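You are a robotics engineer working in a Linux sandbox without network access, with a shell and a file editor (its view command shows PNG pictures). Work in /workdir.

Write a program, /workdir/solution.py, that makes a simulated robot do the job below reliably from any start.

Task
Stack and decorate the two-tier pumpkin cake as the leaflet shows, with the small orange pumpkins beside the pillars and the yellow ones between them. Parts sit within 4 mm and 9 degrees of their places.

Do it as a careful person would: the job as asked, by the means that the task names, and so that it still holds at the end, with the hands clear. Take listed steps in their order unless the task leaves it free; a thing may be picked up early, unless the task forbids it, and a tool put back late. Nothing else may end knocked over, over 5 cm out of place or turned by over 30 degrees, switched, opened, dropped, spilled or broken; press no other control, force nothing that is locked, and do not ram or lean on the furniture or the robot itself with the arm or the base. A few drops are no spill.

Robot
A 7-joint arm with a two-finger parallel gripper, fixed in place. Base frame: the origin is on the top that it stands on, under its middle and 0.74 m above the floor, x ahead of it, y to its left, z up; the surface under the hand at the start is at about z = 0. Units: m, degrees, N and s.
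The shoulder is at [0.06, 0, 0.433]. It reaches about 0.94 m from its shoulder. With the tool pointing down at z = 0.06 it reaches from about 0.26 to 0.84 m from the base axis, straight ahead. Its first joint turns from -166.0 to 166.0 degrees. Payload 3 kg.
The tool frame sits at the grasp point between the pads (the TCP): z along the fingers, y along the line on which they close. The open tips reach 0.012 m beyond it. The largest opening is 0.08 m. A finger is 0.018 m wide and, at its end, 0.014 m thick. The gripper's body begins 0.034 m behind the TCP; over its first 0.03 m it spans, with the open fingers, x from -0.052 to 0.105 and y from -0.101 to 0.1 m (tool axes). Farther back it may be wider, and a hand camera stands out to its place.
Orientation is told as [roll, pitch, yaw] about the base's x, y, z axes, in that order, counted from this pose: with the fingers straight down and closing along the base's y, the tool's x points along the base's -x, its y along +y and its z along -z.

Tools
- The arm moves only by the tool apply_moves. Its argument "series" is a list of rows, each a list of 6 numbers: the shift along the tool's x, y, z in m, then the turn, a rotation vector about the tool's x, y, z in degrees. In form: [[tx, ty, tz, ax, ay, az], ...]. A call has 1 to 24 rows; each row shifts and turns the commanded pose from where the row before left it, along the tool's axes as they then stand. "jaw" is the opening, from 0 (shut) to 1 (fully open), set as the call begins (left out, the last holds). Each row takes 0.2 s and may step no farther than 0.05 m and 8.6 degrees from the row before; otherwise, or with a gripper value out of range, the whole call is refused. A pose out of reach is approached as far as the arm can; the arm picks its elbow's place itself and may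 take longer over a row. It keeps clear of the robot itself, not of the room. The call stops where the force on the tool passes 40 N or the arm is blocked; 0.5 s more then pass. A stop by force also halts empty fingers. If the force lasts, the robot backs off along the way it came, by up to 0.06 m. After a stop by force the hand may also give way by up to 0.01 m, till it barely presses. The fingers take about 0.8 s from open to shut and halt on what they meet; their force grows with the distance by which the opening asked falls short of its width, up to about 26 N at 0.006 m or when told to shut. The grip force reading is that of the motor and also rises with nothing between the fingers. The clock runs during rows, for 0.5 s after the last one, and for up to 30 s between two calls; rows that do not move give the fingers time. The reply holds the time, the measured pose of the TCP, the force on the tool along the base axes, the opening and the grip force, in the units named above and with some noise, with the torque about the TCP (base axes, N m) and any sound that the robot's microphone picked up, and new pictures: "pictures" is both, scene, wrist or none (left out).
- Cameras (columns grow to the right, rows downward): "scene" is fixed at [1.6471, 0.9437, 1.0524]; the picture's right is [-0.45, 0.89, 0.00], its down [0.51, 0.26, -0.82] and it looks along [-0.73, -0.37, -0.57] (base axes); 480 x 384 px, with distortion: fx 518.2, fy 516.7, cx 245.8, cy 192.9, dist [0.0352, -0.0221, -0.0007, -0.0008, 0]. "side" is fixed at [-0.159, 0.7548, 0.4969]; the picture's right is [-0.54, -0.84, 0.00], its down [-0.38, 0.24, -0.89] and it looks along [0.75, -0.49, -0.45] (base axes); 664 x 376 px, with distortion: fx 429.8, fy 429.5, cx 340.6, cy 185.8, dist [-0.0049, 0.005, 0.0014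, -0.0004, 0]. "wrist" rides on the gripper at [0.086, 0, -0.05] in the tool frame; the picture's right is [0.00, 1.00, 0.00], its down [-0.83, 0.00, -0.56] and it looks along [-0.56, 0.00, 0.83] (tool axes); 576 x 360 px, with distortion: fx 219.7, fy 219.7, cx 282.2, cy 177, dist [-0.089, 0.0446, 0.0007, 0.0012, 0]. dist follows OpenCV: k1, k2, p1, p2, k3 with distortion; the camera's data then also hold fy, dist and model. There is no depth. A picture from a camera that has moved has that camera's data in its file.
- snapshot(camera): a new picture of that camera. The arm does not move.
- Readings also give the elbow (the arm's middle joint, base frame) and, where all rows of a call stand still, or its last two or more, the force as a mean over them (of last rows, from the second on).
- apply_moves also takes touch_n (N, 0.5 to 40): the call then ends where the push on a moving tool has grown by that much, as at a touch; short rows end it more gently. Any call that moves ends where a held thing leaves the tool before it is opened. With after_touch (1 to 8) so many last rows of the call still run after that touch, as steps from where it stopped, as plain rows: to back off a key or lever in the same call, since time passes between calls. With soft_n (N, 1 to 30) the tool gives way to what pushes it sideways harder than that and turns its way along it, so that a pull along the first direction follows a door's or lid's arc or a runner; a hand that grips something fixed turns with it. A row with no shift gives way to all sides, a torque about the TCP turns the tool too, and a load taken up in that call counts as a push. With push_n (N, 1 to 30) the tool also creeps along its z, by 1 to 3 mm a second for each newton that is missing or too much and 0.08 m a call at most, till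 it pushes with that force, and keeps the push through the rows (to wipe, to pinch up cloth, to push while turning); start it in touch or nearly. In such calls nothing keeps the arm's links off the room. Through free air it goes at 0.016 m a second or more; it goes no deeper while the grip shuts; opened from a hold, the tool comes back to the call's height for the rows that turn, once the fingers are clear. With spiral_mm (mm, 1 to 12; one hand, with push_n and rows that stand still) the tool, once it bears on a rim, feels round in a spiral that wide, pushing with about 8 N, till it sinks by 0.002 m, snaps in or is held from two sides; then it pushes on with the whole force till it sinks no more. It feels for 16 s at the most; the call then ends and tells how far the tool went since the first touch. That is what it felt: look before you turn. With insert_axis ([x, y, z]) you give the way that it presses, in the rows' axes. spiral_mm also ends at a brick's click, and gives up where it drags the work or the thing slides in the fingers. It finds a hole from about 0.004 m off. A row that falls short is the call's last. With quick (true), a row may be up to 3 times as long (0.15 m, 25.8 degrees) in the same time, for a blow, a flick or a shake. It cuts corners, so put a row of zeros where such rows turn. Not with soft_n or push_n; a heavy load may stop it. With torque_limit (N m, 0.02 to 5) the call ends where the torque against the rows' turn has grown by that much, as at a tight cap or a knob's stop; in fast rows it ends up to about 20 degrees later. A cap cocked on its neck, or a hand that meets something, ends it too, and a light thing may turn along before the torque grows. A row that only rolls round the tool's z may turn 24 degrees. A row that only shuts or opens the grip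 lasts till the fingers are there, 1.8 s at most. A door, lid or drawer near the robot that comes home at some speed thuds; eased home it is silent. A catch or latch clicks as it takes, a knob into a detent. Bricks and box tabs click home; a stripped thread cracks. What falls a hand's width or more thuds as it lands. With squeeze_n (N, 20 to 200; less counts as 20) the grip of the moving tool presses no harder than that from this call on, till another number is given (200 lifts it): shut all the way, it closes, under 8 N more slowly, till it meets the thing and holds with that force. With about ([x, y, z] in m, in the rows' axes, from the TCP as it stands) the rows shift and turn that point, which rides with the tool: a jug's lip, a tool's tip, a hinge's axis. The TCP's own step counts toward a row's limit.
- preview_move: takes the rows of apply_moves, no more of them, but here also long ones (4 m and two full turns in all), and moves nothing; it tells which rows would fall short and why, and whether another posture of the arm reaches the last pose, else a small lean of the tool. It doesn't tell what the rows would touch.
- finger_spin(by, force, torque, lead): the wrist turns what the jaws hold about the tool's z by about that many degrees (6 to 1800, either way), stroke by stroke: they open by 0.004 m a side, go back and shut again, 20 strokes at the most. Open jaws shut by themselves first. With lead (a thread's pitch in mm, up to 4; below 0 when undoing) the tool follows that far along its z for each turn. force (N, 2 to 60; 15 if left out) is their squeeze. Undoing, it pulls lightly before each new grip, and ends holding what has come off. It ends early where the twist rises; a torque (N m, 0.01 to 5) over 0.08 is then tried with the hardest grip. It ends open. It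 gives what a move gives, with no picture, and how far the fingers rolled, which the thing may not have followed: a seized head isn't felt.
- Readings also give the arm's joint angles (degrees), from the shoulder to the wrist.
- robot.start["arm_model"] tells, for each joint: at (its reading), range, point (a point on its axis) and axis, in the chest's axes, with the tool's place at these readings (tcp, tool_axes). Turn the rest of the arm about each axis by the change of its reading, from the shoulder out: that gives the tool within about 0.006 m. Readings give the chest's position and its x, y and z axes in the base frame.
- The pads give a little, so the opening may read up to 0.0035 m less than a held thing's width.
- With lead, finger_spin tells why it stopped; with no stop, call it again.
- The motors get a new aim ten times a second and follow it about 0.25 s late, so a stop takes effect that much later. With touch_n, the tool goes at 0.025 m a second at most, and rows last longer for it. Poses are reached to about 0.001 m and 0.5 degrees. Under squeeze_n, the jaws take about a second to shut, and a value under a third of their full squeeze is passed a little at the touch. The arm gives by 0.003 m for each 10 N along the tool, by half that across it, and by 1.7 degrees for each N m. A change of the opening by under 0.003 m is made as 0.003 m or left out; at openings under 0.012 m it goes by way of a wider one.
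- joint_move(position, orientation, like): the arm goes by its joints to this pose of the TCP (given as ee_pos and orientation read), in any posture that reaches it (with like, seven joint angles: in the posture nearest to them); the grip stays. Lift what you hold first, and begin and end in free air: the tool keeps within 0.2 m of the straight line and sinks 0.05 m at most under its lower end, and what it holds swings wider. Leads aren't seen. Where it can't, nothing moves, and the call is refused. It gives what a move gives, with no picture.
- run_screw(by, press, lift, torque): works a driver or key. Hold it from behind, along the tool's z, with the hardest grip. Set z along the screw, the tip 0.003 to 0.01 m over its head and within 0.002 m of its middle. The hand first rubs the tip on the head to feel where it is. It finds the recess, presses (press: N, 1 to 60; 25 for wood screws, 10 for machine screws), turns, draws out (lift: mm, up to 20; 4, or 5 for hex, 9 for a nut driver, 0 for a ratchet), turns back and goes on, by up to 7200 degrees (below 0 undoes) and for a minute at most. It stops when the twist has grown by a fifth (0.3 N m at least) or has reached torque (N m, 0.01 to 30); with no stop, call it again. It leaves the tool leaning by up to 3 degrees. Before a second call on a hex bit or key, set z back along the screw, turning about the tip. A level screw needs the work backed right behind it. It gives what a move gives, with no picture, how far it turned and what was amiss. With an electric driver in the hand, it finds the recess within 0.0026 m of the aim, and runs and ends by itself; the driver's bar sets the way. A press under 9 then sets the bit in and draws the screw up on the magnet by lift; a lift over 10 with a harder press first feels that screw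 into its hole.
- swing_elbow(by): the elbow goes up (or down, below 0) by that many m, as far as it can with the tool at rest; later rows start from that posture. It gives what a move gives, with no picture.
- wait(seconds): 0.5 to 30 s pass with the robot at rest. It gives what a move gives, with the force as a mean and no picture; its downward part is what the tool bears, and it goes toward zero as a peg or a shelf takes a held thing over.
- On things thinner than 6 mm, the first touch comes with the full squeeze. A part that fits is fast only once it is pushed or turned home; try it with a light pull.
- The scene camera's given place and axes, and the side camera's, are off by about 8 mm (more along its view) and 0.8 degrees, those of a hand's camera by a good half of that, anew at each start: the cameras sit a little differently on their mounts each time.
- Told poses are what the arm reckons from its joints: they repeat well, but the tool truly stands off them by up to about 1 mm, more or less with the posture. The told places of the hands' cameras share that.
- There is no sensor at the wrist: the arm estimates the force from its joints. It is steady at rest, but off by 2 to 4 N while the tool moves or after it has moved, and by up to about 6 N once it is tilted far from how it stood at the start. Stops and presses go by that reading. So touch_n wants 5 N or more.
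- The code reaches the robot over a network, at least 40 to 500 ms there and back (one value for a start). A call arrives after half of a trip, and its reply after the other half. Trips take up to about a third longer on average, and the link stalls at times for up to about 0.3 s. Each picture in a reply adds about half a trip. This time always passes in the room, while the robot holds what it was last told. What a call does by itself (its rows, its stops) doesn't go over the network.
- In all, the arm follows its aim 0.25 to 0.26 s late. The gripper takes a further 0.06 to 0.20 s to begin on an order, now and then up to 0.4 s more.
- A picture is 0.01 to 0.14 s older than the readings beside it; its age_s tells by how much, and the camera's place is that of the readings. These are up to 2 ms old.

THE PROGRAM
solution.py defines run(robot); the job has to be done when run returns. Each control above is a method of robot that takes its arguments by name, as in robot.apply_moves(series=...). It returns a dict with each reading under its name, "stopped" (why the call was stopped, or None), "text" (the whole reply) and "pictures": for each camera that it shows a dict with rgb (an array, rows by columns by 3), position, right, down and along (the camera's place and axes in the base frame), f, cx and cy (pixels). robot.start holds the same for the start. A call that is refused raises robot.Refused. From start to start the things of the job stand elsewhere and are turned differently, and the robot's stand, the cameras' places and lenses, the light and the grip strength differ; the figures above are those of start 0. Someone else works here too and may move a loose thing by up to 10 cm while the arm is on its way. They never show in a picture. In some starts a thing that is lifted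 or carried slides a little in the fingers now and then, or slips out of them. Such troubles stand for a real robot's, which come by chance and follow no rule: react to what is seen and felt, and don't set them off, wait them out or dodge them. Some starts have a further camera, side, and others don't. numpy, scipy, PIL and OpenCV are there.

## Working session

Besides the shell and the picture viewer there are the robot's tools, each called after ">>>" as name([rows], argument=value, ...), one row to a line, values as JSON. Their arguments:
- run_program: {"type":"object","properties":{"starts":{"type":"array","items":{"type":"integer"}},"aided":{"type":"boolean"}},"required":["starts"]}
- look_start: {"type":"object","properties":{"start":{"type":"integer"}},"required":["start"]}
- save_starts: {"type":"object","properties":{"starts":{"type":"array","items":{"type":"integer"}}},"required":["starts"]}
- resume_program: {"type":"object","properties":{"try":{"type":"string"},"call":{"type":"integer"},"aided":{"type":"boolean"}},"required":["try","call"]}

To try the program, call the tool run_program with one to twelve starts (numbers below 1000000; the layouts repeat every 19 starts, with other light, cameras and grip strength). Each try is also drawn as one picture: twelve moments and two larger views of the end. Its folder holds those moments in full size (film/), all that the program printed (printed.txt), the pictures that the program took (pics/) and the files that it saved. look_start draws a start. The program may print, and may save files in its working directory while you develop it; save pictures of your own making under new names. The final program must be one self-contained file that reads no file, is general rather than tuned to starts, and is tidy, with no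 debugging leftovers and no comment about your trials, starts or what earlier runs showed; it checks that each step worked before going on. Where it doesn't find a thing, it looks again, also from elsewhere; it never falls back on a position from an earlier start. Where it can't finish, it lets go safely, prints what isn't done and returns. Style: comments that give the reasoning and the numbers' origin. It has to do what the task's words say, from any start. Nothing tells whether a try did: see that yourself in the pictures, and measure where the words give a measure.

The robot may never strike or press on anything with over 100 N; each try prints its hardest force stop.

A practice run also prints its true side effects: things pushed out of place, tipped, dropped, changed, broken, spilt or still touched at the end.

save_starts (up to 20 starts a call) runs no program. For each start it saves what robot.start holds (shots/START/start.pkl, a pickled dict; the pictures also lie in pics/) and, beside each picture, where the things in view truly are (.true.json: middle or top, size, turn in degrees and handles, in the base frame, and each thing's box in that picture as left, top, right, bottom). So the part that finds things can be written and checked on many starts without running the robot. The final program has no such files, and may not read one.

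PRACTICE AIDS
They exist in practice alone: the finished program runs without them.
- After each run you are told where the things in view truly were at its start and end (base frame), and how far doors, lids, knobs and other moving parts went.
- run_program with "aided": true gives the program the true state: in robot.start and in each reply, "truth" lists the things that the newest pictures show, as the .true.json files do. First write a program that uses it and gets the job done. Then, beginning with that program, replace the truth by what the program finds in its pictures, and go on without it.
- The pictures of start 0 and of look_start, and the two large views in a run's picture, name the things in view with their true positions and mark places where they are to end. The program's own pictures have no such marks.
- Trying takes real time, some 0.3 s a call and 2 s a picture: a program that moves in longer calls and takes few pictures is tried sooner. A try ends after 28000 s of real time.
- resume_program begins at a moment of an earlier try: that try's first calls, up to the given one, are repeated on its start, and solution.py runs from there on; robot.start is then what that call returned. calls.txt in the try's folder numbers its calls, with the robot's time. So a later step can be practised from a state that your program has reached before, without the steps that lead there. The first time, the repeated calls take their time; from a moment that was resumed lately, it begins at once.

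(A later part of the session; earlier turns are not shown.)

```bash
cd /workdir; cat src/p5_run.py
```

```text
# ----------------------------------------------------------------------------------- the job

class Job:
    ATTEMPTS = 4        # at each step

    def __init__(self, robot):
        self.robot, self.arm, self.table = robot, Arm(robot), Table()
        self.planner = Planner(self.arm)
        self.mount, self.calibrated = np.zeros(6), False
        self.held = None        # a Grip or a HeldTier
        self.origin = []        # the poses by which the held thing was taken, up to the last one passed
        self.sandwich = SANDWICH

    # ------------------------------------------------------------------------------ moving

    def load(self):
        if self.held is None:
            return []
        return [part_balls(self.held) if isinstance(self.held, Grip) else tier_balls(self.held)]

    def check_hold(self):
        """A hard part keeps the jaws apart (the pads give by up to 5 mm); the soft tier is checked by sight."""
        if isinstance(self.held, Grip) and not -0.006 < self.arm.width - 2 * self.held.kind.radius < 0.003:
            self.held = None
            raise Trouble('the thing is not in the fingers')

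    def follow(self, motion):
        """A stop for a lost thing also comes when it has only slid; then the move goes on."""
        for _ in range(3):
            stopped = motion()
            self.check_hold()
            if not stopped:
                return
            if 'left the tool' not in stopped:
                break
        raise Trouble(f'the arm was stopped ({stopped})')

    def go(self, p, R, **options):
        self.follow(lambda: self.arm.move(p, R, **options))

    def plan(self, ways, obstacles, what, least=0.001):
        way = self.planner.best(ways, obstacles, least)
        if way is None:
            raise Trouble(f'there is no free way to {what}')
        return way

    def travel(self, way):
        balls = np.vstack([hand_balls(self.arm.width), *self.load()])
        self.follow(lambda: self.planner.travel(way, self.table.obstacles(), balls))

    def back_off(self):
        """Out from between things after a step has failed; a hand that is high up is clear already."""
        arm = self.arm
        if self.table.obstacles().gap(posed(np.vstack([hand_balls(arm.width), *self.load()]), arm.p, arm.R)) < 0.01:
            arm.move(arm.p + 0.04 * (UP if self.held else way_out(arm.R)), arm.R, step=0.005)

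    # ----------------------------------------------------------------------------- looking

    def view(self, hidden=()):
        picture, arm = self.arm.picture(), self.arm
        self.check_hold()
        carried = finger_balls(arm.width) + self.load()
        return View(picture, self.mount, [posed(balls, arm.p, arm.R) for balls in carried] + list(hidden))

    def look_at(self, points, distance, slants, earlier=None, toward=None, hidden=()):
        """Goes where the points are in view, but not to an `earlier` place of the camera."""
        earlier = [] if earlier is None else earlier
        balls = np.vstack([hand_balls(self.arm.width), *self.load()])
        ways = view_ways(points, distance, slants, balls, earlier, toward)
        self.travel(self.plan(ways, self.table.obstacles(), 'look from', least=0.012))
        view = self.view(hidden)
        earlier.append(view.origin)
        return view

    def glance(self):
        """A first idea of the cake and the leaflet from the fixed camera, good to about 2 cm."""
        view = View(self.robot.start['pictures']['scene'])
        for middle, _, _ in search(view, CAKE_PATTERN, grid([0.3, 0], 0.75, 0.02), 0.02, least=0.7):
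            self.table.cake, self.table.leaflet = Disc(middle, 0.0), find_leaflet(view, middle, least=0.55)

    def overview(self):
        """From high up: the cake roughly, the leaflet and the two boards; sweeps the table if need be."""
        table, earlier = self.table, []
        sweep = [0.5 * heading(azimuth) for azimuth in (0, 35, -35, 70, -70)]
        middle = table.cake.middle if table.cake else sweep.pop(0)
        for _ in range(9):
            points = circle(0.25, 0.03)
            if table.leaflet:       # the boards lie left and right of the cake, as the leaflet faces it
                points = points * [0.8, 1.5, 1] @ turned('z', table.leaflet.yaw).T
            view = self.look_at(middle + points, 0.46, (5, 15, -10), earlier)
            found = search(view, CAKE_PATTERN, grid(middle, 0.3, 0.015), 0.015, least=0.6)
            if found:
                middle = found[0][0]
                table.leaflet = (find_leaflet(view, middle, table.leaflet) or find_leaflet(view, middle)
                                 or table.leaflet)
                table.patches = blue_patches(view, middle)
                if table.leaflet and len(table.patches) == 2:
                    table.cake = Disc(middle, table.cake.yaw if table.cake else 0.0)
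                    return view
            elif sweep:
                middle = sweep.pop(0)
        raise Trouble('the cake, the leaflet and the two boards were not all found')

    def calibrate(self):
        """The hand's camera is up to 1 cm off its told place; the cake's holes, seen from four sides, tell how."""
        table, views, cakes = self.table, [], []
        for turn, slant in ((-70, 28), (70, 28), (0, 38), (0, -10), (-35, 10), (35, 10)):
            view = self.look_at(table.cake.middle + circle(0.09, CAKE_TOP), 0.21, (slant,),
                                toward=azimuth_of(table.cake.middle) + turn)
            cake = find_cake(view, table.cake.middle, 0.04, table.filled)
            if cake:
                views, cakes = views + [view], cakes + [cake]
            if len(views) == 4:
                mount, cake, misfit = calibrate(views, cakes, table.filled)
                if misfit < 1.2:
                    self.mount, self.calibrated, table.cake = mount, True, cake
                    return
                break
        raise Trouble("the cake's holes were not seen in the same places from four sides")

    def locate_cake(self):
        """By its marks; once the small tier covers those, by the topmost hole."""
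        table, earlier = self.table, []
        for _ in range(3):
            top = table.stacked[-1][1] if table.stacked else CAKE_TOP
            view = self.look_at(table.cake.middle + circle(0.09, top), 0.23, (5, 18), earlier)
            if table.stacked:
                hole = find_hole(view, at_height(table.cake.middle, top), (PICK_HOLE, STICK_HOLE)[len(table.stacked) > 1], 0.025)
                cake = None if hole is None else table.cake._replace(middle=at_height(hole, 0))
            else:
                cake = find_cake(view, table.cake.middle, 0.12, table.filled)
            if cake:
                table.cake = cake
                return
        raise Trouble('the cake is not where it was')

    def missing(self):
        """The kinds of which fewer are known than the cake still needs."""
        needed = [place.kind for place in PLACES + TOPPINGS if place not in self.table.filled]
        known = [kind for kind, _ in self.table.waiting] + ([self.held.kind] if isinstance(self.held, Grip) else [])
        return [kind for kind in set(needed) if known.count(kind) < needed.count(kind)]

    def look_at_boards(self):
        """Finds the parts and the small tier; looks from other sides while something is missing."""
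        table, earlier = self.table, []
        table.waiting, table.tier = [], None
        # What stands on the cake must not be taken for a part on a board behind it.
        cake = [np.c_[np.vstack([circle(r, z) for z in (0, top)]) + [x, y, 0], np.zeros(24)]
                for x, y, r, _, top in table.drums()]
        for patch in table.patches * 4:
            points = np.vstack([patch[::3], patch[::7] + 0.09 * UP])
            view = self.look_at(points, 0.3, (15, 5, -15, 28), earlier, hidden=cake)
            poses = on_blue(view, grid(patch.mean(axis=0), 0.2, 0.003))
            for shape, count in ((PILLAR, 3), (LARGE, 1), (ORANGE, 6), (STICK, 1)):
                for kind, spot in find_parts(view, shape, poses, count):
                    if all(apart(spot, other) > 0.03 for _, other in table.waiting):
                        table.waiting.append((kind, spot))
            if table.tier is None and not table.stacked:
                table.tier = find_tier(view, patch.mean(axis=0), 0.15)
                if table.tier is not None:
                    table.board = find_board(view, table.tier) or table.board
            if not self.missing() and (table.stacked or table.tier is not None and table.board):
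                return

    def survey(self):
        view = self.overview()
        if self.calibrated:
            self.locate_cake()
        else:
            self.calibrate()
            view.remount(self.mount)
            self.table.leaflet = find_leaflet(view, self.table.cake.middle, self.table.leaflet) or self.table.leaflet
        self.look_at_boards()

    # ------------------------------------------------------------------- the upright parts

    def pick(self, kind):
        table, arm = self.table, self.arm
        options = [(self.planner.best(pick_ways(kind, spot), table.obstacles(skip=spot)), spot)
                   for other, spot in table.waiting if other is kind]
        if not any(way for way, _ in options):
            raise Trouble(f'no {kind.name} was found within reach')
        way, spot = min((option for option in options if option[0]), key=lambda option: option[0].cost)
        arm.jaws(kind.opening)
        self.travel(way)
        # Measured again from the very posture that takes it, so that the arm's own errors cancel.
        found = find_parts(self.view(), kind, grid(spot, 0.006, 0.003), 1)
        if not found or found[0][0] is not kind or apart(found[0][1], spot) > 0.006:
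            raise Trouble(f'the {kind.name} is not where it was')
        poses = [(p + found[0][1] - spot, R) for p, R in way.poses]
        self.go(*poses[1])
        self.go(*poses[2], step=0.008)
        arm.jaws(0.0, squeeze_n=20 if kind is STICK else 200)       # the full squeeze cracks cinnamon
        table.waiting = [entry for entry in table.waiting if entry[1] is not spot]
        table.holders.append((kind, spot))
        self.held, self.origin = way.note, poses
        self.check_hold()
        self.go(*poses[3], step=0.006)
        self.go(*poses[4])

    def sight_hole(self, view, place):
        """The hole as this picture has it; one that doesn't show is inferred from the nearest marks."""
        table = self.table
        hole = table.hole(place)
        if not place.ring:
            return find_hole(view, hole, PICK_HOLE if place.kind is LARGE else STICK_HOLE, 0.005)
        marks = sight_marks(view, table.cake, table.filled)
        if place in marks or not marks:
            return marks.get(place)
        return hole + np.average([at_height(p - table.hole(other), 0) for other, p in marks.items()], axis=0,
                                 weights=[(apart(p, hole) + 0.02) ** -2 for p in marks.values()])

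    def come_over(self, place):
        """Brings the held part to its hole; returns the hole and the tool's axes."""
        table, confirmed = self.table, False
        for _ in range(3):
            expected = table.hole(place)
            way = self.plan(set_ways(self.held, expected), table.obstacles(sink=expected[2]), 'the hole')
            self.travel(way)
            hole = self.sight_hole(self.view(), place)
            if hole is not None or confirmed:
                return expected if hole is None else hole, way.poses[0][1]
            self.locate_cake()
            confirmed = apart(table.hole(place), expected) < 0.003
        raise Trouble('the hole was not found')

    def enters(self, over, R):
        """Sinks the tip 8 mm, feeling at rest after each step, as the force is unsteady on the move.

        A tip beside the hole meets about 1.5 N for each mm, so these steps end under the 7 N that dent.
        """
        arm = self.arm
        self.go(over + 0.002 * UP, R, step=0.004, rest=2)
        force, sag = arm.force[2], arm.p[2] - over[2] - 0.002
        for depth in (0.001, 0.0022, 0.0036, 0.0055, 0.008):
            self.go(over - depth * UP, R, rest=2)
            if arm.force[2] - force > 3.2 or arm.p[2] - (over[2] - depth) - sag > 0.0015:
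                self.go(over + 0.005 * UP, R)
                return False
        return True

    def set_in(self, place):
        table, arm, kind = self.table, self.arm, place.kind
        hole, R = self.come_over(place)
        aim = hole - R @ self.held.tip
        self.follow(lambda: arm.align(aim + 0.008 * UP, R, self.held.tip))
        # A hole catches a tip from 2 mm off; a ring of tries that far apart covers 4 mm.
        forward = azimuth_of(np.cross(R[:, 1], UP))
        tries = [aim] + [aim + 0.0025 * heading(forward + angle) for angle in (0, 180, 60, 240, 120, 300)]
        over = next((p for p in tries if self.enters(p, R)), None)
        if over is None:
            raise Trouble(f'the {kind.name} did not go into its hole')
        # The fit is loose, so the part settles by itself; the last 3.5 mm are spare for one that has slid.
        arm.move(over - (kind.sunk - 0.0035) * UP, R, step=0.005, touch_n=6)
        self.check_hold()
        if over[2] - arm.p[2] < kind.sunk - 0.009:
            self.go(over + 0.008 * UP, R, step=0.005)
            raise Trouble(f'the {kind.name} stuck in its hole')
        self.held = None
        arm.jaws(kind.opening - 0.004 * (kind is not STICK))
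        table.filled.add(place)
        if not place.ring:
            table.stacked.append((kind.radius, seated_top(kind, hole[2])))
        self.go(arm.aim[0] - 0.03 * R[:, 2], R, step=0.01)
        self.go(arm.aim[0] + 0.03 * UP, R)
        earlier = []
        if not (stands_in(self.view(), kind, hole) or any(
                stands_in(self.look_at(hole + circle(0.04, 0.02), 0.2, (30, 40), earlier), kind, hole) for _ in range(3))):
            table.filled.remove(place)
            del table.stacked[len(table.stacked) - (not place.ring):]
            raise Trouble(f'the {kind.name} does not stand in its hole')

    def add_part(self, place):
        if self.held is None:
            self.pick(place.kind)
        self.set_in(place)

    # ---------------------------------------------------------------------- the small tier

    def measure_tier(self):
        """The tier and its board in one picture, so that the one is known well against the other."""
        table, earlier = self.table, []
        for _ in range(3):
            points = table.board.middle + board_edges(0.01, 3)[0] @ turned('z', table.board.yaw).T
            view = self.look_at(points, 0.3, (10, 0, 25), earlier)
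            tier, board = find_tier(view, table.board.middle, 0.03), find_board(view, table.board.middle)
            if tier is not None and board:
                table.tier, table.board = tier, board
                return
        raise Trouble('the small tier is not on its pedestal')

    def overhang_tier(self, azimuth):
        table, short = self.table, 0.0
        for pushes in range(5):
            goal = table.board.middle + OVERHANG * heading(azimuth)
            if apart(table.tier, goal) < 0.002:
                return
            # Leaning fingers meet the rounded edge late; a second push makes up for what the first fell short by.
            ahead = unit(at_height(goal - table.tier, 0))
            way = self.plan(push_ways(table.tier, goal + short * ahead), table.obstacles(), 'the small tier')
            self.arm.jaws(PUSH_OPENING)
            self.travel(way)
            self.follow(lambda: self.arm.align(*way.poses[1]))
            self.go(*way.poses[2], step=0.002)
            for pose in way.poses[3:]:
                self.go(*pose)
            self.arm.jaws(FULL_OPENING)
            self.measure_tier()
            short = 0.0 if pushes % 2 else np.clip((goal - table.tier) @ ahead, 0, 0.004)
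        raise Trouble('the small tier did not slide to the edge of its pedestal')

    def sight_held_tier(self):
        """Measures the tier in the grip; returns a view of what lies beyond it."""
        arm, picture = self.arm, self.arm.picture()
        fingers = [posed(balls, arm.p, arm.R) for balls in finger_balls(arm.width)]
        view = View(picture, self.mount, fingers)
        for droop, out in ((0, 0), (8, 0.002), (0, 0.008), (14, 0.006)):     # it turns about the lower pad's tip
            turn, pivot = turned('x', droop), np.array([0, self.held.middle[1], 0.012])
            middle = pivot + turn @ (self.held.middle + [0, 0, out] - pivot)
            fit = fit_tier(view, arm.p + arm.R @ middle, arm.R @ turn @ self.held.axis, squashed=0.13)
            if fit:
                self.held = self.held._replace(middle=arm.R.T @ (fit[0] - arm.p), axis=arm.R.T @ fit[1])
                return View(picture, self.mount, fingers + [posed(tier_balls(self.held), arm.p, arm.R)])
        raise Trouble('the small tier is not seen in the grip')

    def scoop_tier(self):
        """Brings the lower finger under the plate; returns the journey and the poses of the pickup."""
        table, arm = self.table, self.arm
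        arm.jaws(FULL_OPENING, squeeze_n=200)
        self.measure_tier()
        # The hand's model is generous at its lower end, which has to come within a hair of the table.
        obstacles = table.obstacles(skip=table.board.middle, floor=-0.01)
        way = self.plan(tier_ways(table.board, table.cake), obstacles, 'the small tier', least=0.0005)
        azimuth = way.note.azimuth
        self.overhang_tier(azimuth)
        arm.jaws(0.0)       # shut on nothing, the jaws count their whole mm from 0 again
        arm.jaws(FULL_OPENING)
        self.travel(way)
        self.follow(lambda: arm.align(*scoop_poses(table.board.middle, azimuth)[1]))
        fit = fit_tier(self.view(), at_height(table.tier, PEDESTAL_TOP), UP)
        if fit is None:
            raise Trouble('the small tier is not where it was')
        # Sideways the hand lines up with the tier; ahead it is the pedestal that limits it.
        overhang = (table.tier - table.board.middle) @ heading(azimuth)
        poses = scoop_poses(fit[0] - overhang * heading(azimuth), azimuth)
        for pose in poses[2:5]:
            self.go(*pose, step=0.004)
        for pose in poses[5:len(SCOOP) + 1]:
            self.go(*pose, step=0.002, turn=1.0)
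        return way.note, poses

    def sandwich_force(self):
        """A single reading is off by up to 0.7 N."""
        self.arm.wait(1.5)
        forces = []
        for _ in range(6):
            self.arm.stay()
            forces.append(self.arm.squeeze)
        return np.mean(forces)

    def take_tier(self):
        """The grip is tried in small lifts, while the tier's far edge would still come down on the pedestal."""
        journey, poses = self.scoop_tier()
        self.arm.jaws(self.sandwich + ROUNDED_OFF)
        self.held, self.origin = WELL_HELD._replace(offset=journey.offset), poses[:len(SCOOP) + 1]
        self.table.tier = None
        force = self.sandwich_force()
        firm = force > 0.7 * SANDWICH_FORCE
        for pose in poses[len(SCOOP) + 1:]:
            if not firm:
                self.sandwich -= max(0.001, round((SANDWICH_FORCE - force) / SPONGE_STIFFNESS, 3))
                raise Trouble('the small tier sits loosely in the grip')
            self.origin.append(pose)
            self.go(*pose, step=0.003 if pose is not poses[-1] else 0.01, turn=1.5)
            self.sight_held_tier()
            # Farther out than 45 mm the pad is on the cake's rounded edge, and it works its way out.
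            firm = self.held.middle[2] < 0.045 and self.held.axis[1] > np.cos(np.radians(4.5))
        return journey

    def return_tier(self):
        """Back onto the pedestal, and out the way that the hand came."""
        arm, poses = self.arm, self.origin
        if apart(arm.p, poses[-1][0]) > 0.02:
            self.carry_tier(poses[-1], max(arm.p[2], poses[-1][0][2]))
        for pose in poses[:len(SCOOP) - 1:-1]:
            arm.move(*pose, step=0.004, turn=1.5)
        self.held = None
        arm.jaws(TIER_HEIGHT + 0.001)
        back = 0.0035 * unit(at_height(-arm.R[:, 2], 0))    # else the opening finger may land on the pedestal's rim
        self.go(arm.aim[0] + back, arm.aim[1])
        arm.jaws(FULL_OPENING)
        for p, R in poses[len(SCOOP) - 1::-1]:
            self.go(p + back, R, step=0.005, turn=1.5)

    def carry_tier(self, pose, height):
        for p, R in carry_poses((self.arm.p, self.arm.R), pose, height) + [pose]:
            q = self.planner.posture(p, R, self.arm.q)
            if q is None:
                raise Trouble('there is no free way for the small tier')
            self.follow(lambda: self.planner.swing(p, R, q))

    def seat_tier(self, journey):
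        table, arm = self.table, self.arm
        self.carry_tier(stack_poses(self.held, table.cake, journey.pillar)[0], journey.height)
        # The tier and the pillars' mouths in one picture: the camera's errors are the same for both.
        mouths = sight_marks(self.sight_held_tier(), table.cake, table.filled)
        if len(mouths) < 2:
            raise Trouble('the pillars are not where they were')
        shift = at_height(np.mean([p - table.hole(place) for place, p in mouths.items()], axis=0), 0)
        cake = table.cake._replace(middle=table.cake.middle + shift)
        poses = stack_poses(self.held, cake, journey.pillar)
        self.follow(lambda: arm.align(*poses[1]))
        for pose in poses[2:len(LOWER)]:
            self.go(*pose, step=0.002)
        self.held = None
        arm.jaws(FULL_OPENING)
        table.stacked.append((TIER_RADIUS, TIER_TOP))
        for pose in poses[len(LOWER):-2]:
            self.go(*pose, step=0.003, turn=1.5)
        self.go(*poses[-2], step=0.01)
        fit = fit_tier(self.view(), at_height(cake.middle, PILLAR_TOP), UP)
        self.go(*poses[-1])
        # A peg on a pillar's rim would hold that side 12 mm up, which tilts the tier by 10 degrees.
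        if fit is None or np.linalg.norm(fit[0] - at_height(cake.middle, PILLAR_TOP)) > 0.004 or fit[1][2] < np.cos(np.radians(3)):
            raise Trouble('the small tier does not sit on its pillars')

    def stack_tier(self):
        self.locate_cake()
        self.seat_tier(self.take_tier())

    # ---------------------------------------------------------------------------- the whole

    def put_back(self):
        """Takes the held part back to its holder."""
        poses, kind = self.origin, self.held.kind
        q = self.planner.posture(*poses[-1])
        self.travel(Way(0.0, poses[-1:], None, q=self.arm.q if q is None else q))
        self.go(*poses[3], step=0.006)
        self.arm.move(*poses[2], step=0.003, touch_n=6)
        self.held = None
        self.arm.jaws(kind.opening)
        for pose in poses[1::-1]:
            self.go(*pose, step=0.005)

    def get_clear(self, empty_handed):
        if isinstance(self.held, HeldTier):
            self.return_tier()
        self.back_off()
        if self.held and empty_handed:
            self.put_back()

    def attempt(self, step, *arguments):
        """After any trouble, everything is looked at anew: things may have been moved or have fallen."""
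        for failures in range(self.ATTEMPTS):
            try:
                if failures:
                    self.get_clear(empty_handed=failures == 2)
                if failures or not self.table.patches:
                    self.survey()
                return step(*arguments)
            except Trouble as trouble:
                last = trouble
        raise last

    def give_up(self, trouble):
        try:
            self.get_clear(empty_handed=True)
        except Trouble as further:
            print(f'Could not put the held thing back: {further}.')
        left = [place.kind.name for place in PLACES + TOPPINGS if place not in self.table.filled]
        print(f'Stopped: {trouble}. Not done:', ', '.join(left + ['small tier'] * (not self.table.stacked)))

    def run(self):
        self.glance()
        try:
            for place in PLACES:
                self.attempt(self.add_part, place)
            self.attempt(self.stack_tier)
            for place in TOPPINGS:
                self.attempt(self.add_part, place)
        except Trouble as trouble:
            self.give_up(trouble)


def run(robot):
    Job(robot).run()
```

```bash
cd /workdir; cat src/p3_see.py
```

```text
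# ------------------------------------------------------------------------------------ seeing

def ramp(x, low, high):
    return np.clip((x - low) / (high - low), 0, 1)


def circle(radius, z, count=12):
    a = np.linspace(0, 2 * np.pi, count, endpoint=False)
    return np.c_[radius * np.cos(a), radius * np.sin(a), np.full(count, z)]


class View:
    """A picture as maps of colour and shade, blank where `hidden` (groups of balls) is in the way.

    Colours are judged by warmth, (R - B) / (R + B), which doesn't change with the light's
    strength: blue boards -0.3, white 0.05, icing 0.15, wood 0.3, sponge 0.5, sugar pumpkins 0.65.
    """

    def __init__(self, picture, mount=np.zeros(6), hidden=()):
        self.told = np.array(picture['position']), np.array([picture[k] for k in ('right', 'down', 'along')]).T
        self.focal, self.centre = np.array([picture['f'], picture['fy']]), np.array([picture['cx'], picture['cy']])
        self.distortion = np.array(picture['dist'], float)
        self.remount(mount)
        rgb = cv2.GaussianBlur(picture['rgb'].astype(np.float32), (0, 0), 0.6) + 2
        for balls in hidden:
            corners = (balls[:, None, :3] + balls[:, None, 3:] * np.vstack([self.axes.T, -self.axes.T])).reshape(-1, 3)
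            outline = self.pixels(corners)
            outline = outline[np.isfinite(outline[:, 0])].astype(np.int32)
            if len(outline):
                cv2.fillConvexPoly(rgb, cv2.convexHull(outline), (np.nan,) * 3)
        red, green, blue = np.moveaxis(rgb, 2, 0)
        grey, warmth = rgb.mean(axis=2), (red - blue) / (red + blue)
        neutral = ramp(warmth, -0.12, -0.04) * ramp(warmth, 0.28, 0.21)
        self.maps = {
            'blue': ramp(warmth, -0.05, -0.15), 'warm': ramp(warmth, 0.02, 0.14),
            'vivid': ramp(warmth, 0.40, 0.50), 'neutral': neutral,
            'pale': neutral * ramp(grey / np.nanpercentile(grey, 85), 0.5, 0.7),
            'red': ramp(green / red, 0.72, 0.60),               # orange 0.5, sponge 0.55, yellow 0.8
            'shade': -np.log(grey) / 0.5,                       # a hole is at least 0.5 darker in the log
            # Linear in the picture's values, so that a blurred edge stays in its place.
            'gloom': -grey, 'sugar': 0.6 * red - blue * 1.4, 'cinnamon': red - blue, 'bluish': blue - red,
            'sponge': red * 0.7 - green}

    def remount(self, mount):
        """`mount`: how far the camera sits off its told place and axes (rad), in its own axes."""
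        origin, axes = self.told
        self.origin, self.axes = origin + axes @ mount[:3], axes @ Rotation.from_rotvec(mount[3:]).as_matrix()

    def pixels(self, points):
        """Column and row; NaN behind the camera and far outside the lens's field."""
        local = (np.asarray(points) - self.origin) @ self.axes
        depth = np.where(local[..., 2] > 0.4 * np.linalg.norm(local, axis=-1), local[..., 2], np.nan)
        x, y = local[..., 0] / depth, local[..., 1] / depth
        k1, k2, p1, p2, k3 = self.distortion
        rr = x * x + y * y
        k = 1 + rr * (k1 + rr * (k2 + rr * k3))
        return np.stack([x * k + 2 * p1 * x * y + p2 * (rr + 2 * x * x),
                         y * k + p1 * (rr + 2 * y * y) + 2 * p2 * x * y], axis=-1) * self.focal + self.centre

    def read(self, name, pixels):
        pixels = np.nan_to_num(pixels, nan=-9.0)
        return map_coordinates(self.maps[name], [pixels[..., 1], pixels[..., 0]], order=1, cval=np.nan)


# A pattern is a list of terms: the map is to be higher by `enough` on the inner points than on the
# outer ones. A point is (x, y, z) from the thing's foot, and then, for the outlines of round things,
# an offset (level, upward) across the line of sight.
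Term = namedtuple('Term', 'map inner outer enough', defaults=(None, 1.0))


def across(z, radius, count=10):
    """Points on a circle that faces the camera."""
    return np.c_[np.zeros((count, 2)), np.full(count, z), circle(radius, 0, count)[:, :2]]


def along(heights, offsets=(0.0,)):
    """Points on an upright line, or to both sides of it."""
    return np.array([[0, 0, z, s, 0] for z in heights for s in offsets])


def match(view, pattern, poses):
    """How well the pattern fits at each pose (x, y, yaw), from 0 to 1: the product of its terms."""
    scores = np.ones(len(poses))

    def mean(name, points, poses):
        c, s = np.cos(np.radians(poses[:, 2:])), np.sin(np.radians(poses[:, 2:]))
        x, y, z = points[:, :3].T
        world = np.stack([poses[:, :1] + c * x - s * y, poses[:, 1:2] + s * x + c * y, z + 0 * c], axis=-1)
        if points.shape[1] == 5:
            sight = unit(world - view.origin)
            level = unit(np.cross(sight, UP) + 1e-9)
            world = world + points[:, 3:4] * level + points[:, 4:5] * np.cross(level, sight)
        values = view.read(name, view.pixels(world))
        seen = np.isfinite(values).sum(axis=1)
        return np.where(seen >= 0.3 * len(points), np.nansum(values, axis=1) / seen.clip(1), np.nan)

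    for name, inner, outer, enough in pattern:
        alive = np.flatnonzero(scores > 0.05)
        for some in np.array_split(alive, len(alive) // 4000 + 1):
            contrast = mean(name, inner, poses[some]) - (0 if outer is None else mean(name, outer, poses[some]))
            scores[some] *= np.tanh(1.5 * np.nan_to_num(contrast).clip(0) / enough) / np.tanh(1.5)
    return scores


def grid(middle, reach, step, yaws=(0.0,)):
    ticks = np.arange(-round(reach / step), round(reach / step) + 1) * step
    return np.stack(np.meshgrid(middle[0] + ticks, middle[1] + ticks, yaws), axis=-1).reshape(-1, 3)


def search(view, pattern, poses, step, turn=0.0, least=0.25, spacing=0.03, count=1):
    """The best poses that lie `spacing` apart, each refined; a list of (place, yaw, score)."""
    scores, found = match(view, pattern, poses), []
    while len(found) < count and len(scores) and scores.max() > 0.6 * least:
        pose = poses[scores.argmax()]
        scores[np.hypot(*(poses[:, :2] - pose[:2]).T) < spacing] = 0
        for fraction in (0.5, 0.25):
            near = grid(pose, 2 * fraction * step, fraction * step, pose[2] + np.unique(turn * fraction * np.arange(-2, 3)))
            fits = match(view, pattern, near)
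            pose = near[fits > 0.98 * fits.max() - 1e-9].mean(axis=0)
        if fits.max() > least:
            found.append((at_height(pose, 0), pose[2], fits.max()))
    return sorted(found, key=lambda f: -f[2])


def fit_edges(view, name, outline, spreads, span):
    """Moves a model till its edges lie where the map falls most steeply outward.

    outline(x) gives pixels and outward normals for the offsets x, whose likely sizes are `spreads`.
    Returns x and the share of the edge points that found their edge, or (None, 0).
    """
    spreads = np.array(spreads)
    x = np.zeros(len(spreads))
    for span in (span, min(span, 3.0), 2.0):
        pixels, normals = outline(x)
        steps = np.arange(-span - 1.5, span + 1.6, 0.25)
        profiles = view.read(name, pixels[:, None] + steps[:, None] * normals[:, None])
        seen = np.isfinite(profiles).all(axis=1)
        if seen.sum() < 0.4 * len(seen):
            return None, 0.0
        falls = -gaussian_filter1d(profiles[seen], 2, order=1)[:, 6:-6]
        peaks = falls.max(axis=1)
        top = (falls - 0.7 * peaks[:, None]).clip(0) * (np.abs(np.arange(falls.shape[1]) - falls.argmax(axis=1)[:, None]) < 8)
        offsets = top @ steps[6:-6] / (top.sum(axis=1) + 1e-9)
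        clear = peaks > max(0.6, 0.2 * np.median(peaks))        # 0.6 a quarter pixel is twice the grain
        slopes = np.stack([((outline(x + 0.1 * s)[0] - pixels) * normals).sum(axis=1)[seen] / 0.1
                           for s in np.diag(spreads)], axis=1)
        change, tolerance = np.zeros(len(x)), span
        for _ in range(8):
            weights = clear / (1 + ((offsets - slopes @ change) / tolerance) ** 2) ** 2 / 0.5 ** 2
            change = np.linalg.solve(slopes.T * weights @ slopes + np.eye(len(x)),
                                     slopes.T * weights @ offsets - x / spreads)
            tolerance = max(1.0, 0.7 * tolerance)
        x = x + change * spreads
    return x, np.mean(clear & (np.abs(offsets - slopes @ change) < 1.2))


def edge_normals(pixels, beside, beyond):
    """Outward normals, given a second pixel on each edge and one outside it."""
    normals = unit((beside - pixels) @ [[0, 1], [-1, 0]])
    return normals * np.sign((normals * (beyond - pixels)).sum(axis=1, keepdims=True))


COMPASS = circle(1, 0, 28)[:, :2]


def fit_body(view, name, cloud, moves, spread):
    """The outline of a convex body, which may be off by `spread` along each of the vectors `moves`.

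    Returns the shift, or None if the picture doesn't show that outline there in about its size.
    """
    pixels = view.pixels(cloud)
    if not np.isfinite(pixels).all():
        return None
    extremes = cloud[(pixels @ COMPASS.T).argmax(axis=0)]
    size = np.ptp(pixels, axis=0).min() / 2
    scale = view.focal[0] / np.linalg.norm(cloud.mean(axis=0) - view.origin)
    x, share = fit_edges(view, name, lambda x: (view.pixels(extremes + x[1:] @ moves) + x[0] * COMPASS, COMPASS),
                         [1.0] + [spread] * len(moves), np.clip(spread * scale, 2.0, max(2.5, size)))
    return x[1:] @ moves if share > 0.65 and abs(x[0]) < 0.8 + 0.15 * size else None


LEVEL = np.eye(3)[:2]


def fit_hole(view, middle, radius, spread=0.002):
    """A dark round hole near `middle`, at that height."""
    shift = fit_body(view, 'gloom', middle + circle(radius, 0, 72), LEVEL, spread)
    return None if shift is None else middle + shift


def find_hole(view, middle, radius, reach):
    pattern = [Term('shade', circle(0.4 * radius, middle[2], 5), circle(radius + 0.0018, middle[2]))]
    for place, _, _ in search(view, pattern, grid(middle, reach, radius / 2), radius / 2, least=0.55):
        return fit_hole(view, at_height(place, middle[2]), radius)
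    return None


# ------------------------------------------------------------------------- finding the things

def belly(kind):
    """The height of a pumpkin's middle in its holder, and half its height without the stem."""
    top = kind.top - (0.004 if kind is not LARGE else 0.0)
    return (kind.holder + top) / 2, (top - kind.holder) / 2


def part_cloud(kind):
    """What gives a part's outline, as it stands in its holder, and the map that shows it."""
    if kind is PILLAR:
        return 'gloom', circle(PILLAR_MOUTH, kind.top, 72)
    if kind is STICK:
        return 'cinnamon', np.vstack([circle(kind.radius, z, 48) for z in (kind.holder, kind.top)])
    middle, half = belly(kind)
    return 'sugar', np.vstack([circle(kind.radius * np.cos(a), middle + half * np.sin(a), 48)
                               for a in np.linspace(-1.5, 1.5, 25)])


def part_pattern(kind):
    if kind is PILLAR:
        shaft = np.linspace(0.05, 0.11, 4)
        return [Term('shade', circle(0.002, kind.top, 4), circle(0.0065, kind.top, 8)),
                Term('neutral', along(shaft), along(shaft, (-0.012, 0.012))),
                Term('blue', circle(0.016, kind.holder - 0.008, 8), None, 0.6)]
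    if kind is STICK:
        return [Term('warm', along((0.038, 0.044, 0.05), (-0.001, 0.001)), across(0.044, 0.011)),
                Term('blue', along((0.035, 0.045), (-0.008, 0.008)))]
    middle = belly(kind)[0]
    return [Term('vivid', across(middle, 0.65 * kind.radius), across(middle, 1.3 * kind.radius))]


def find_parts(view, kind, poses, count):
    """Parts of that shape in their holders; a list of (kind, place)."""
    name, cloud = part_cloud(kind)
    found = []
    for place, _, _ in search(view, part_pattern(kind), poses, 0.003, least=0.75, spacing=0.02, count=count + 2):
        shift = fit_body(view, name, cloud + place, LEVEL, 0.003)
        if shift is None or any(apart(place + shift, other) < 0.015 for _, other in found):
            continue
        if kind in (ORANGE, YELLOW):
            skin = view.pixels(place + shift + circle(0.008, belly(kind)[0] + 0.005))
            found.append((ORANGE if np.nanmedian(view.read('red', skin)) > 0.5 else YELLOW, place + shift))
        else:
            found.append((kind, place + shift))
    return found[:count]


def on_blue(view, poses):
    """The poses that have a blue board around them."""
    return poses[match(view, [Term('blue', circle(0.03, BOARD_TOP, 8))], poses) > 0.3]


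CAKE_PATTERN = [Term('pale', np.vstack([circle(r, CAKE_TOP) for r in (0.06, 0.095)]), circle(0.122, CAKE_TOP, 24)),
                Term('vivid', circle(0.115, 0.004, 24), None, 0.3)]     # the gold board shows on the near side
TIER_PATTERN = [Term('pale', circle(0.03, PEDESTAL_TOP + TIER_HEIGHT, 8)),
                Term('pale', circle(0.061, PEDESTAL_TOP + PLATE_THICKNESS, 16), circle(0.08, PEDESTAL_TOP, 16), 0.7),
                Term('blue', circle(0.09, 0.03, 16), None, 0.6)]


def cake_marks(filled):
    """The dark round marks of the large tier: (place, height, radius) of empty holes and pillar mouths."""
    return [(p, PILLAR_TOP, PILLAR_MOUTH) if p in filled else (p, CAKE_TOP, PILLAR_HOLE if p.kind is PILLAR else PICK_HOLE)
            for p in PLACES if p.kind is PILLAR or p not in filled]


def sight_marks(view, cake, filled, reach=0.004):
    """Where the picture shows those marks: {place: point}."""
    points = {place: find_hole(view, at_height(cake.hole(place), z), radius, reach) for place, z, radius in cake_marks(filled)}
    return {place: point for place, point in points.items() if point is not None}


def find_cake(view, near, reach, filled):
    """The large tier: roughly by its outline, then by its marks and the pumpkins on it."""
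    unturned = Disc(np.zeros(3), 0.0)
    marks = [(at_height(unturned.hole(place), z), radius) for place, z, radius in cake_marks(filled)]
    pattern = [Term('shade', np.vstack([p + circle(0.4 * r, 0, round(r / 0.0015)) for p, r in marks]),
                    np.vstack([p + circle(r + 0.002, 0, round(r / 0.001)) for p, r in marks]))]
    pumpkins = [unturned.hole(place) + 0.01 * UP for place in filled if place.kind is not PILLAR]
    if pumpkins:
        pattern.append(Term('vivid', np.vstack([p + circle(0.006, 0, 4) for p in pumpkins])))
    for rough, _, _ in search(view, CAKE_PATTERN[:1], grid(near, reach, 0.008), 0.008, least=0.5):
        for middle, yaw, _ in search(view, pattern, grid(rough, 0.015, 0.003, np.arange(0, 360, 4)), 0.003, 4):
            seen = sight_marks(view, Disc(middle, yaw), filled, 0.006)
            if len(seen) >= 3:
                fit = least_squares(lambda x: np.ravel([(Disc(at_height(x, 0), x[2]).hole(place) - p)[:2] * 1e3
                                                        for place, p in seen.items()]), [*middle[:2], yaw], loss='soft_l1')
                return Disc(at_height(fit.x, 0), fit.x[2])
    return None


def find_tier(view, near, reach):
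    """The small tier on its pedestal, seen from above: roughly by its plate, then by its hole."""
    for rough, _, _ in search(view, TIER_PATTERN, grid(near, reach, 0.008), 0.008, least=0.7):
        hole = find_hole(view, at_height(rough, PEDESTAL_TOP + TIER_HEIGHT), PICK_HOLE, 0.014)
        return None if hole is None else at_height(hole, 0)
    return None


def calibrate(views, cakes, filled):
    """The camera's mount and the cake's pose that explain the marks in all views, and the misfit.

    `cakes`: the cake as each view shows it. The mount is told to about 5 mm and 0.5 degrees, each
    pose is off by about 0.4 mm on its own, and a mark is found to 0.15 pixels.
    """
    sightings = []
    for view, cake in zip(views, cakes):
        marks = sight_marks(view, cake._replace(yaw=cakes[0].yaw + wrap(cake.yaw - cakes[0].yaw, 120)), filled, 0.007)
        sightings.append((list(marks), [p[2] for p in marks.values()], view.pixels(list(marks.values()))))

    def errors(x):
        disc, parts = Disc(at_height(x[6:8], 0), x[8]), [x[:3] / 0.005, x[3:6] / 0.008, x[9:] / 0.0004]
        for view, (places, heights, pixels), own in zip(views, sightings, x[9:].reshape(-1, 3)):
            view.remount(x[:6])
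            points = np.array([at_height(disc.hole(p), z) for p, z in zip(places, heights)])
            parts.append((view.pixels(points + own) - pixels).ravel() / 0.15)
        return np.concatenate(parts)

    x = np.r_[np.zeros(6), cakes[0].middle[:2], cakes[0].yaw, np.zeros(3 * len(views))]
    fit = least_squares(errors, x, x_scale=np.r_[[0.001] * 8, 0.3, [0.001] * 3 * len(views)], loss='soft_l1', f_scale=2)
    return fit.x[:6], Disc(at_height(fit.x[6:8], 0), fit.x[8]), np.percentile(np.abs(fit.fun), 85)


def fit_tier(view, middle, axis, squashed=0.0):
    """The small tier seen from the side, by its layers, within 5 mm and 6 degrees of the guess.

    Returns the middle of its underside, its axis and the share of its height lost in a grip, or None.
    """
    to_camera = view.origin - middle
    front = unit(to_camera - (to_camera @ axis) * axis)
    frame = np.array([front, np.cross(axis, front), axis])
    tangent = np.arccos(min(1.0, TIER_RADIUS / (to_camera @ front)))
    # (angle from the front, height, 1 or -1 where the edge faces up or down and 0 on the silhouette)
    edges = np.array([(a, z, s) for z, s in CREAM_EDGES for a in 0.8 * tangent * np.linspace(-1, 1, 7)]
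                     + [(s * tangent, z, 0) for z in SPONGE_HEIGHTS for s in (-1, 1)])
    angle, height, upward = edges.T[:, :, None]
    radial = np.c_[np.cos(angle), np.sin(angle), 0 * angle]
    steps = 0, np.where(upward, np.cross(UP, radial), UP), np.where(upward, upward * UP, radial)
    span = max(2.0, 0.004 * view.focal[0] / (np.linalg.norm(to_camera) - TIER_RADIUS / 2))

    def axes(x):
        return Rotation.from_rotvec([x[3], x[4], 0]).as_matrix().T @ frame

    def outline(x):
        points = TIER_RADIUS * radial + (height - (squashed + x[5]) * (height - TIER_HEIGHT / 2)) * UP
        pixels, beside, beyond = (view.pixels(guess + x[:3] + (points + 0.001 * step) @ axes(x)) for step in steps)
        return pixels, edge_normals(pixels, beside, beyond)

    best, least = None, 0.75
    for guess in middle + 0.004 * np.vstack([np.zeros(3), frame[::-1], -frame[::-1]]):
        x, share = fit_edges(view, 'sponge', outline, [0.004] * 3 + [0.08] * 2 + [0.001 + squashed / 4], span)
        if share > least:
            best, least = (guess + x[:3], axes(x)[2], squashed + x[5]), share
    return best


def board_edges(margin, count):
    """Points `margin` outside the tier board's edges, from its pedestal, and their outward normals."""
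    (x0, y0), (x1, y1) = TIER_BOARD
    xs, ys = np.linspace(x0 + 0.02, x1 - 0.02, count), np.linspace(y0 + 0.02, y1 - 0.02, count)
    rows = np.array([(x, y, 0, 0, s, 0) for y, s in ((y0, -1), (y1, 1)) for x in xs]
                    + [(x, y, 0, s, 0, 0) for x, s in ((x0, -1), (x1, 1)) for y in ys])
    return rows[:, :3] + margin * rows[:, 3:] + BOARD_TOP * UP, rows[:, 3:]


def find_board(view, near):
    """The pedestal's place, and the azimuth from there toward the pillars' end of the board."""
    pattern = [Term('blue', board_edges(-0.012, 10)[0], board_edges(0.016, 10)[0])]
    for middle, yaw, _ in search(view, pattern, grid(near, 0.016, 0.008, np.arange(0, 360, 4)), 0.008, 4, least=0.6):
        points, normals = board_edges(0.0, 14)
        facing = normals @ turned('z', yaw).T @ (view.origin - middle) > (points * normals).sum(axis=1)
        points[facing, 2] = 0.0         # where the board's side shows, the blue ends on the table

        def outline(x):
            pixels, beside, beyond = (view.pixels(middle + at_height(x, 0) + (points + step) @ turned('z', yaw + x[2]).T)
                                      for step in (0, 0.001 * np.cross(normals, UP), 0.001 * normals))
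            return pixels, edge_normals(pixels, beside, beyond)

        x, share = fit_edges(view, 'bluish', outline, [0.005, 0.005, 2.0], 6.0)
        if share > 0.6:
            return Pose(middle + at_height(x, 0), yaw + x[2])
    return None


def on_leaflet(across, up):
    """Points on the leaflet's face, from the middle of its lower edge; it leans back along x."""
    return np.array([[s * np.sin(np.radians(LEAFLET_LEAN)), y, s * np.cos(np.radians(LEAFLET_LEAN))]
                     for y in across for s in up])


def find_leaflet(view, middle, near=None, least=0.8):
    """The middle of the leaflet's lower edge and its yaw. It is white on wood and faces the cake."""
    half, heights = LEAFLET_SIZE[0] / 2, np.linspace(0.02, 0.16, 6)
    row = np.linspace(-half + 0.02, half - 0.02, 16)
    pattern = [Term('neutral', on_leaflet(row, [0.014]), on_leaflet(row, [0]) - [0.014, 0, 0]),
               Term('neutral', on_leaflet([0.014 - half, half - 0.014], heights),
                    on_leaflet([-0.016 - half, half + 0.016], heights))]
    if near:
        poses = grid(near.middle, 0.036, 0.012, near.yaw + np.arange(-8, 9, 4))
    else:
        poses = grid(middle, 0.33, 0.012, np.arange(-32, 33, 4))
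        poses[:, 2] += azimuth_of(poses[:, :2].T - middle[:2, None])
    for foot, yaw, _ in search(view, pattern, poses, 0.012, 4, least=least):
        return Pose(foot, yaw)
    return None


def blue_patches(view, middle):
    """The two boards that flank the cake, each as the points of the table that it covers."""
    poses = grid(middle, 0.5, 0.02)
    side = round(len(poses) ** 0.5)
    blue = view.read('blue', view.pixels(poses + BOARD_TOP * UP)).reshape(side, side) > 0.5
    count, labels = cv2.connectedComponents(cv2.dilate(blue.astype(np.uint8), np.ones((2, 2))))
    patches = [poses[((labels == label) & blue).ravel()] for label in range(1, count)]
    patches = [p for p in patches if len(p) > 25 and apart(p.mean(axis=0), middle) < 0.45]
    return sorted(patches, key=len)[-2:]


def stands_in(view, kind, hole):
    """Whether the picture shows the part where it is when fully sunk into that hole."""
    rise = hole[2] - kind.sunk - kind.foot
    if kind is PILLAR:
        return find_hole(view, at_height(hole, kind.top + rise), PILLAR_MOUTH, 0.003) is not None
    if kind is STICK:
        heights = kind.top + rise - np.array([0.003, 0.008, 0.013])
        pattern = [Term('shade', along(heights, (-0.001, 0.001)), along(heights, (-0.008, 0.008)))]
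    else:
        middle = belly(kind)[0] + rise
        pattern = [Term('vivid', across(middle, 0.65 * kind.radius), None),
                   Term('sugar', across(middle, 0.75 * kind.radius), across(middle, 1.3 * kind.radius), 40.0)]
    return bool(search(view, pattern, grid(hole, 0.002, 0.002), 0.001, least=0.7))
```

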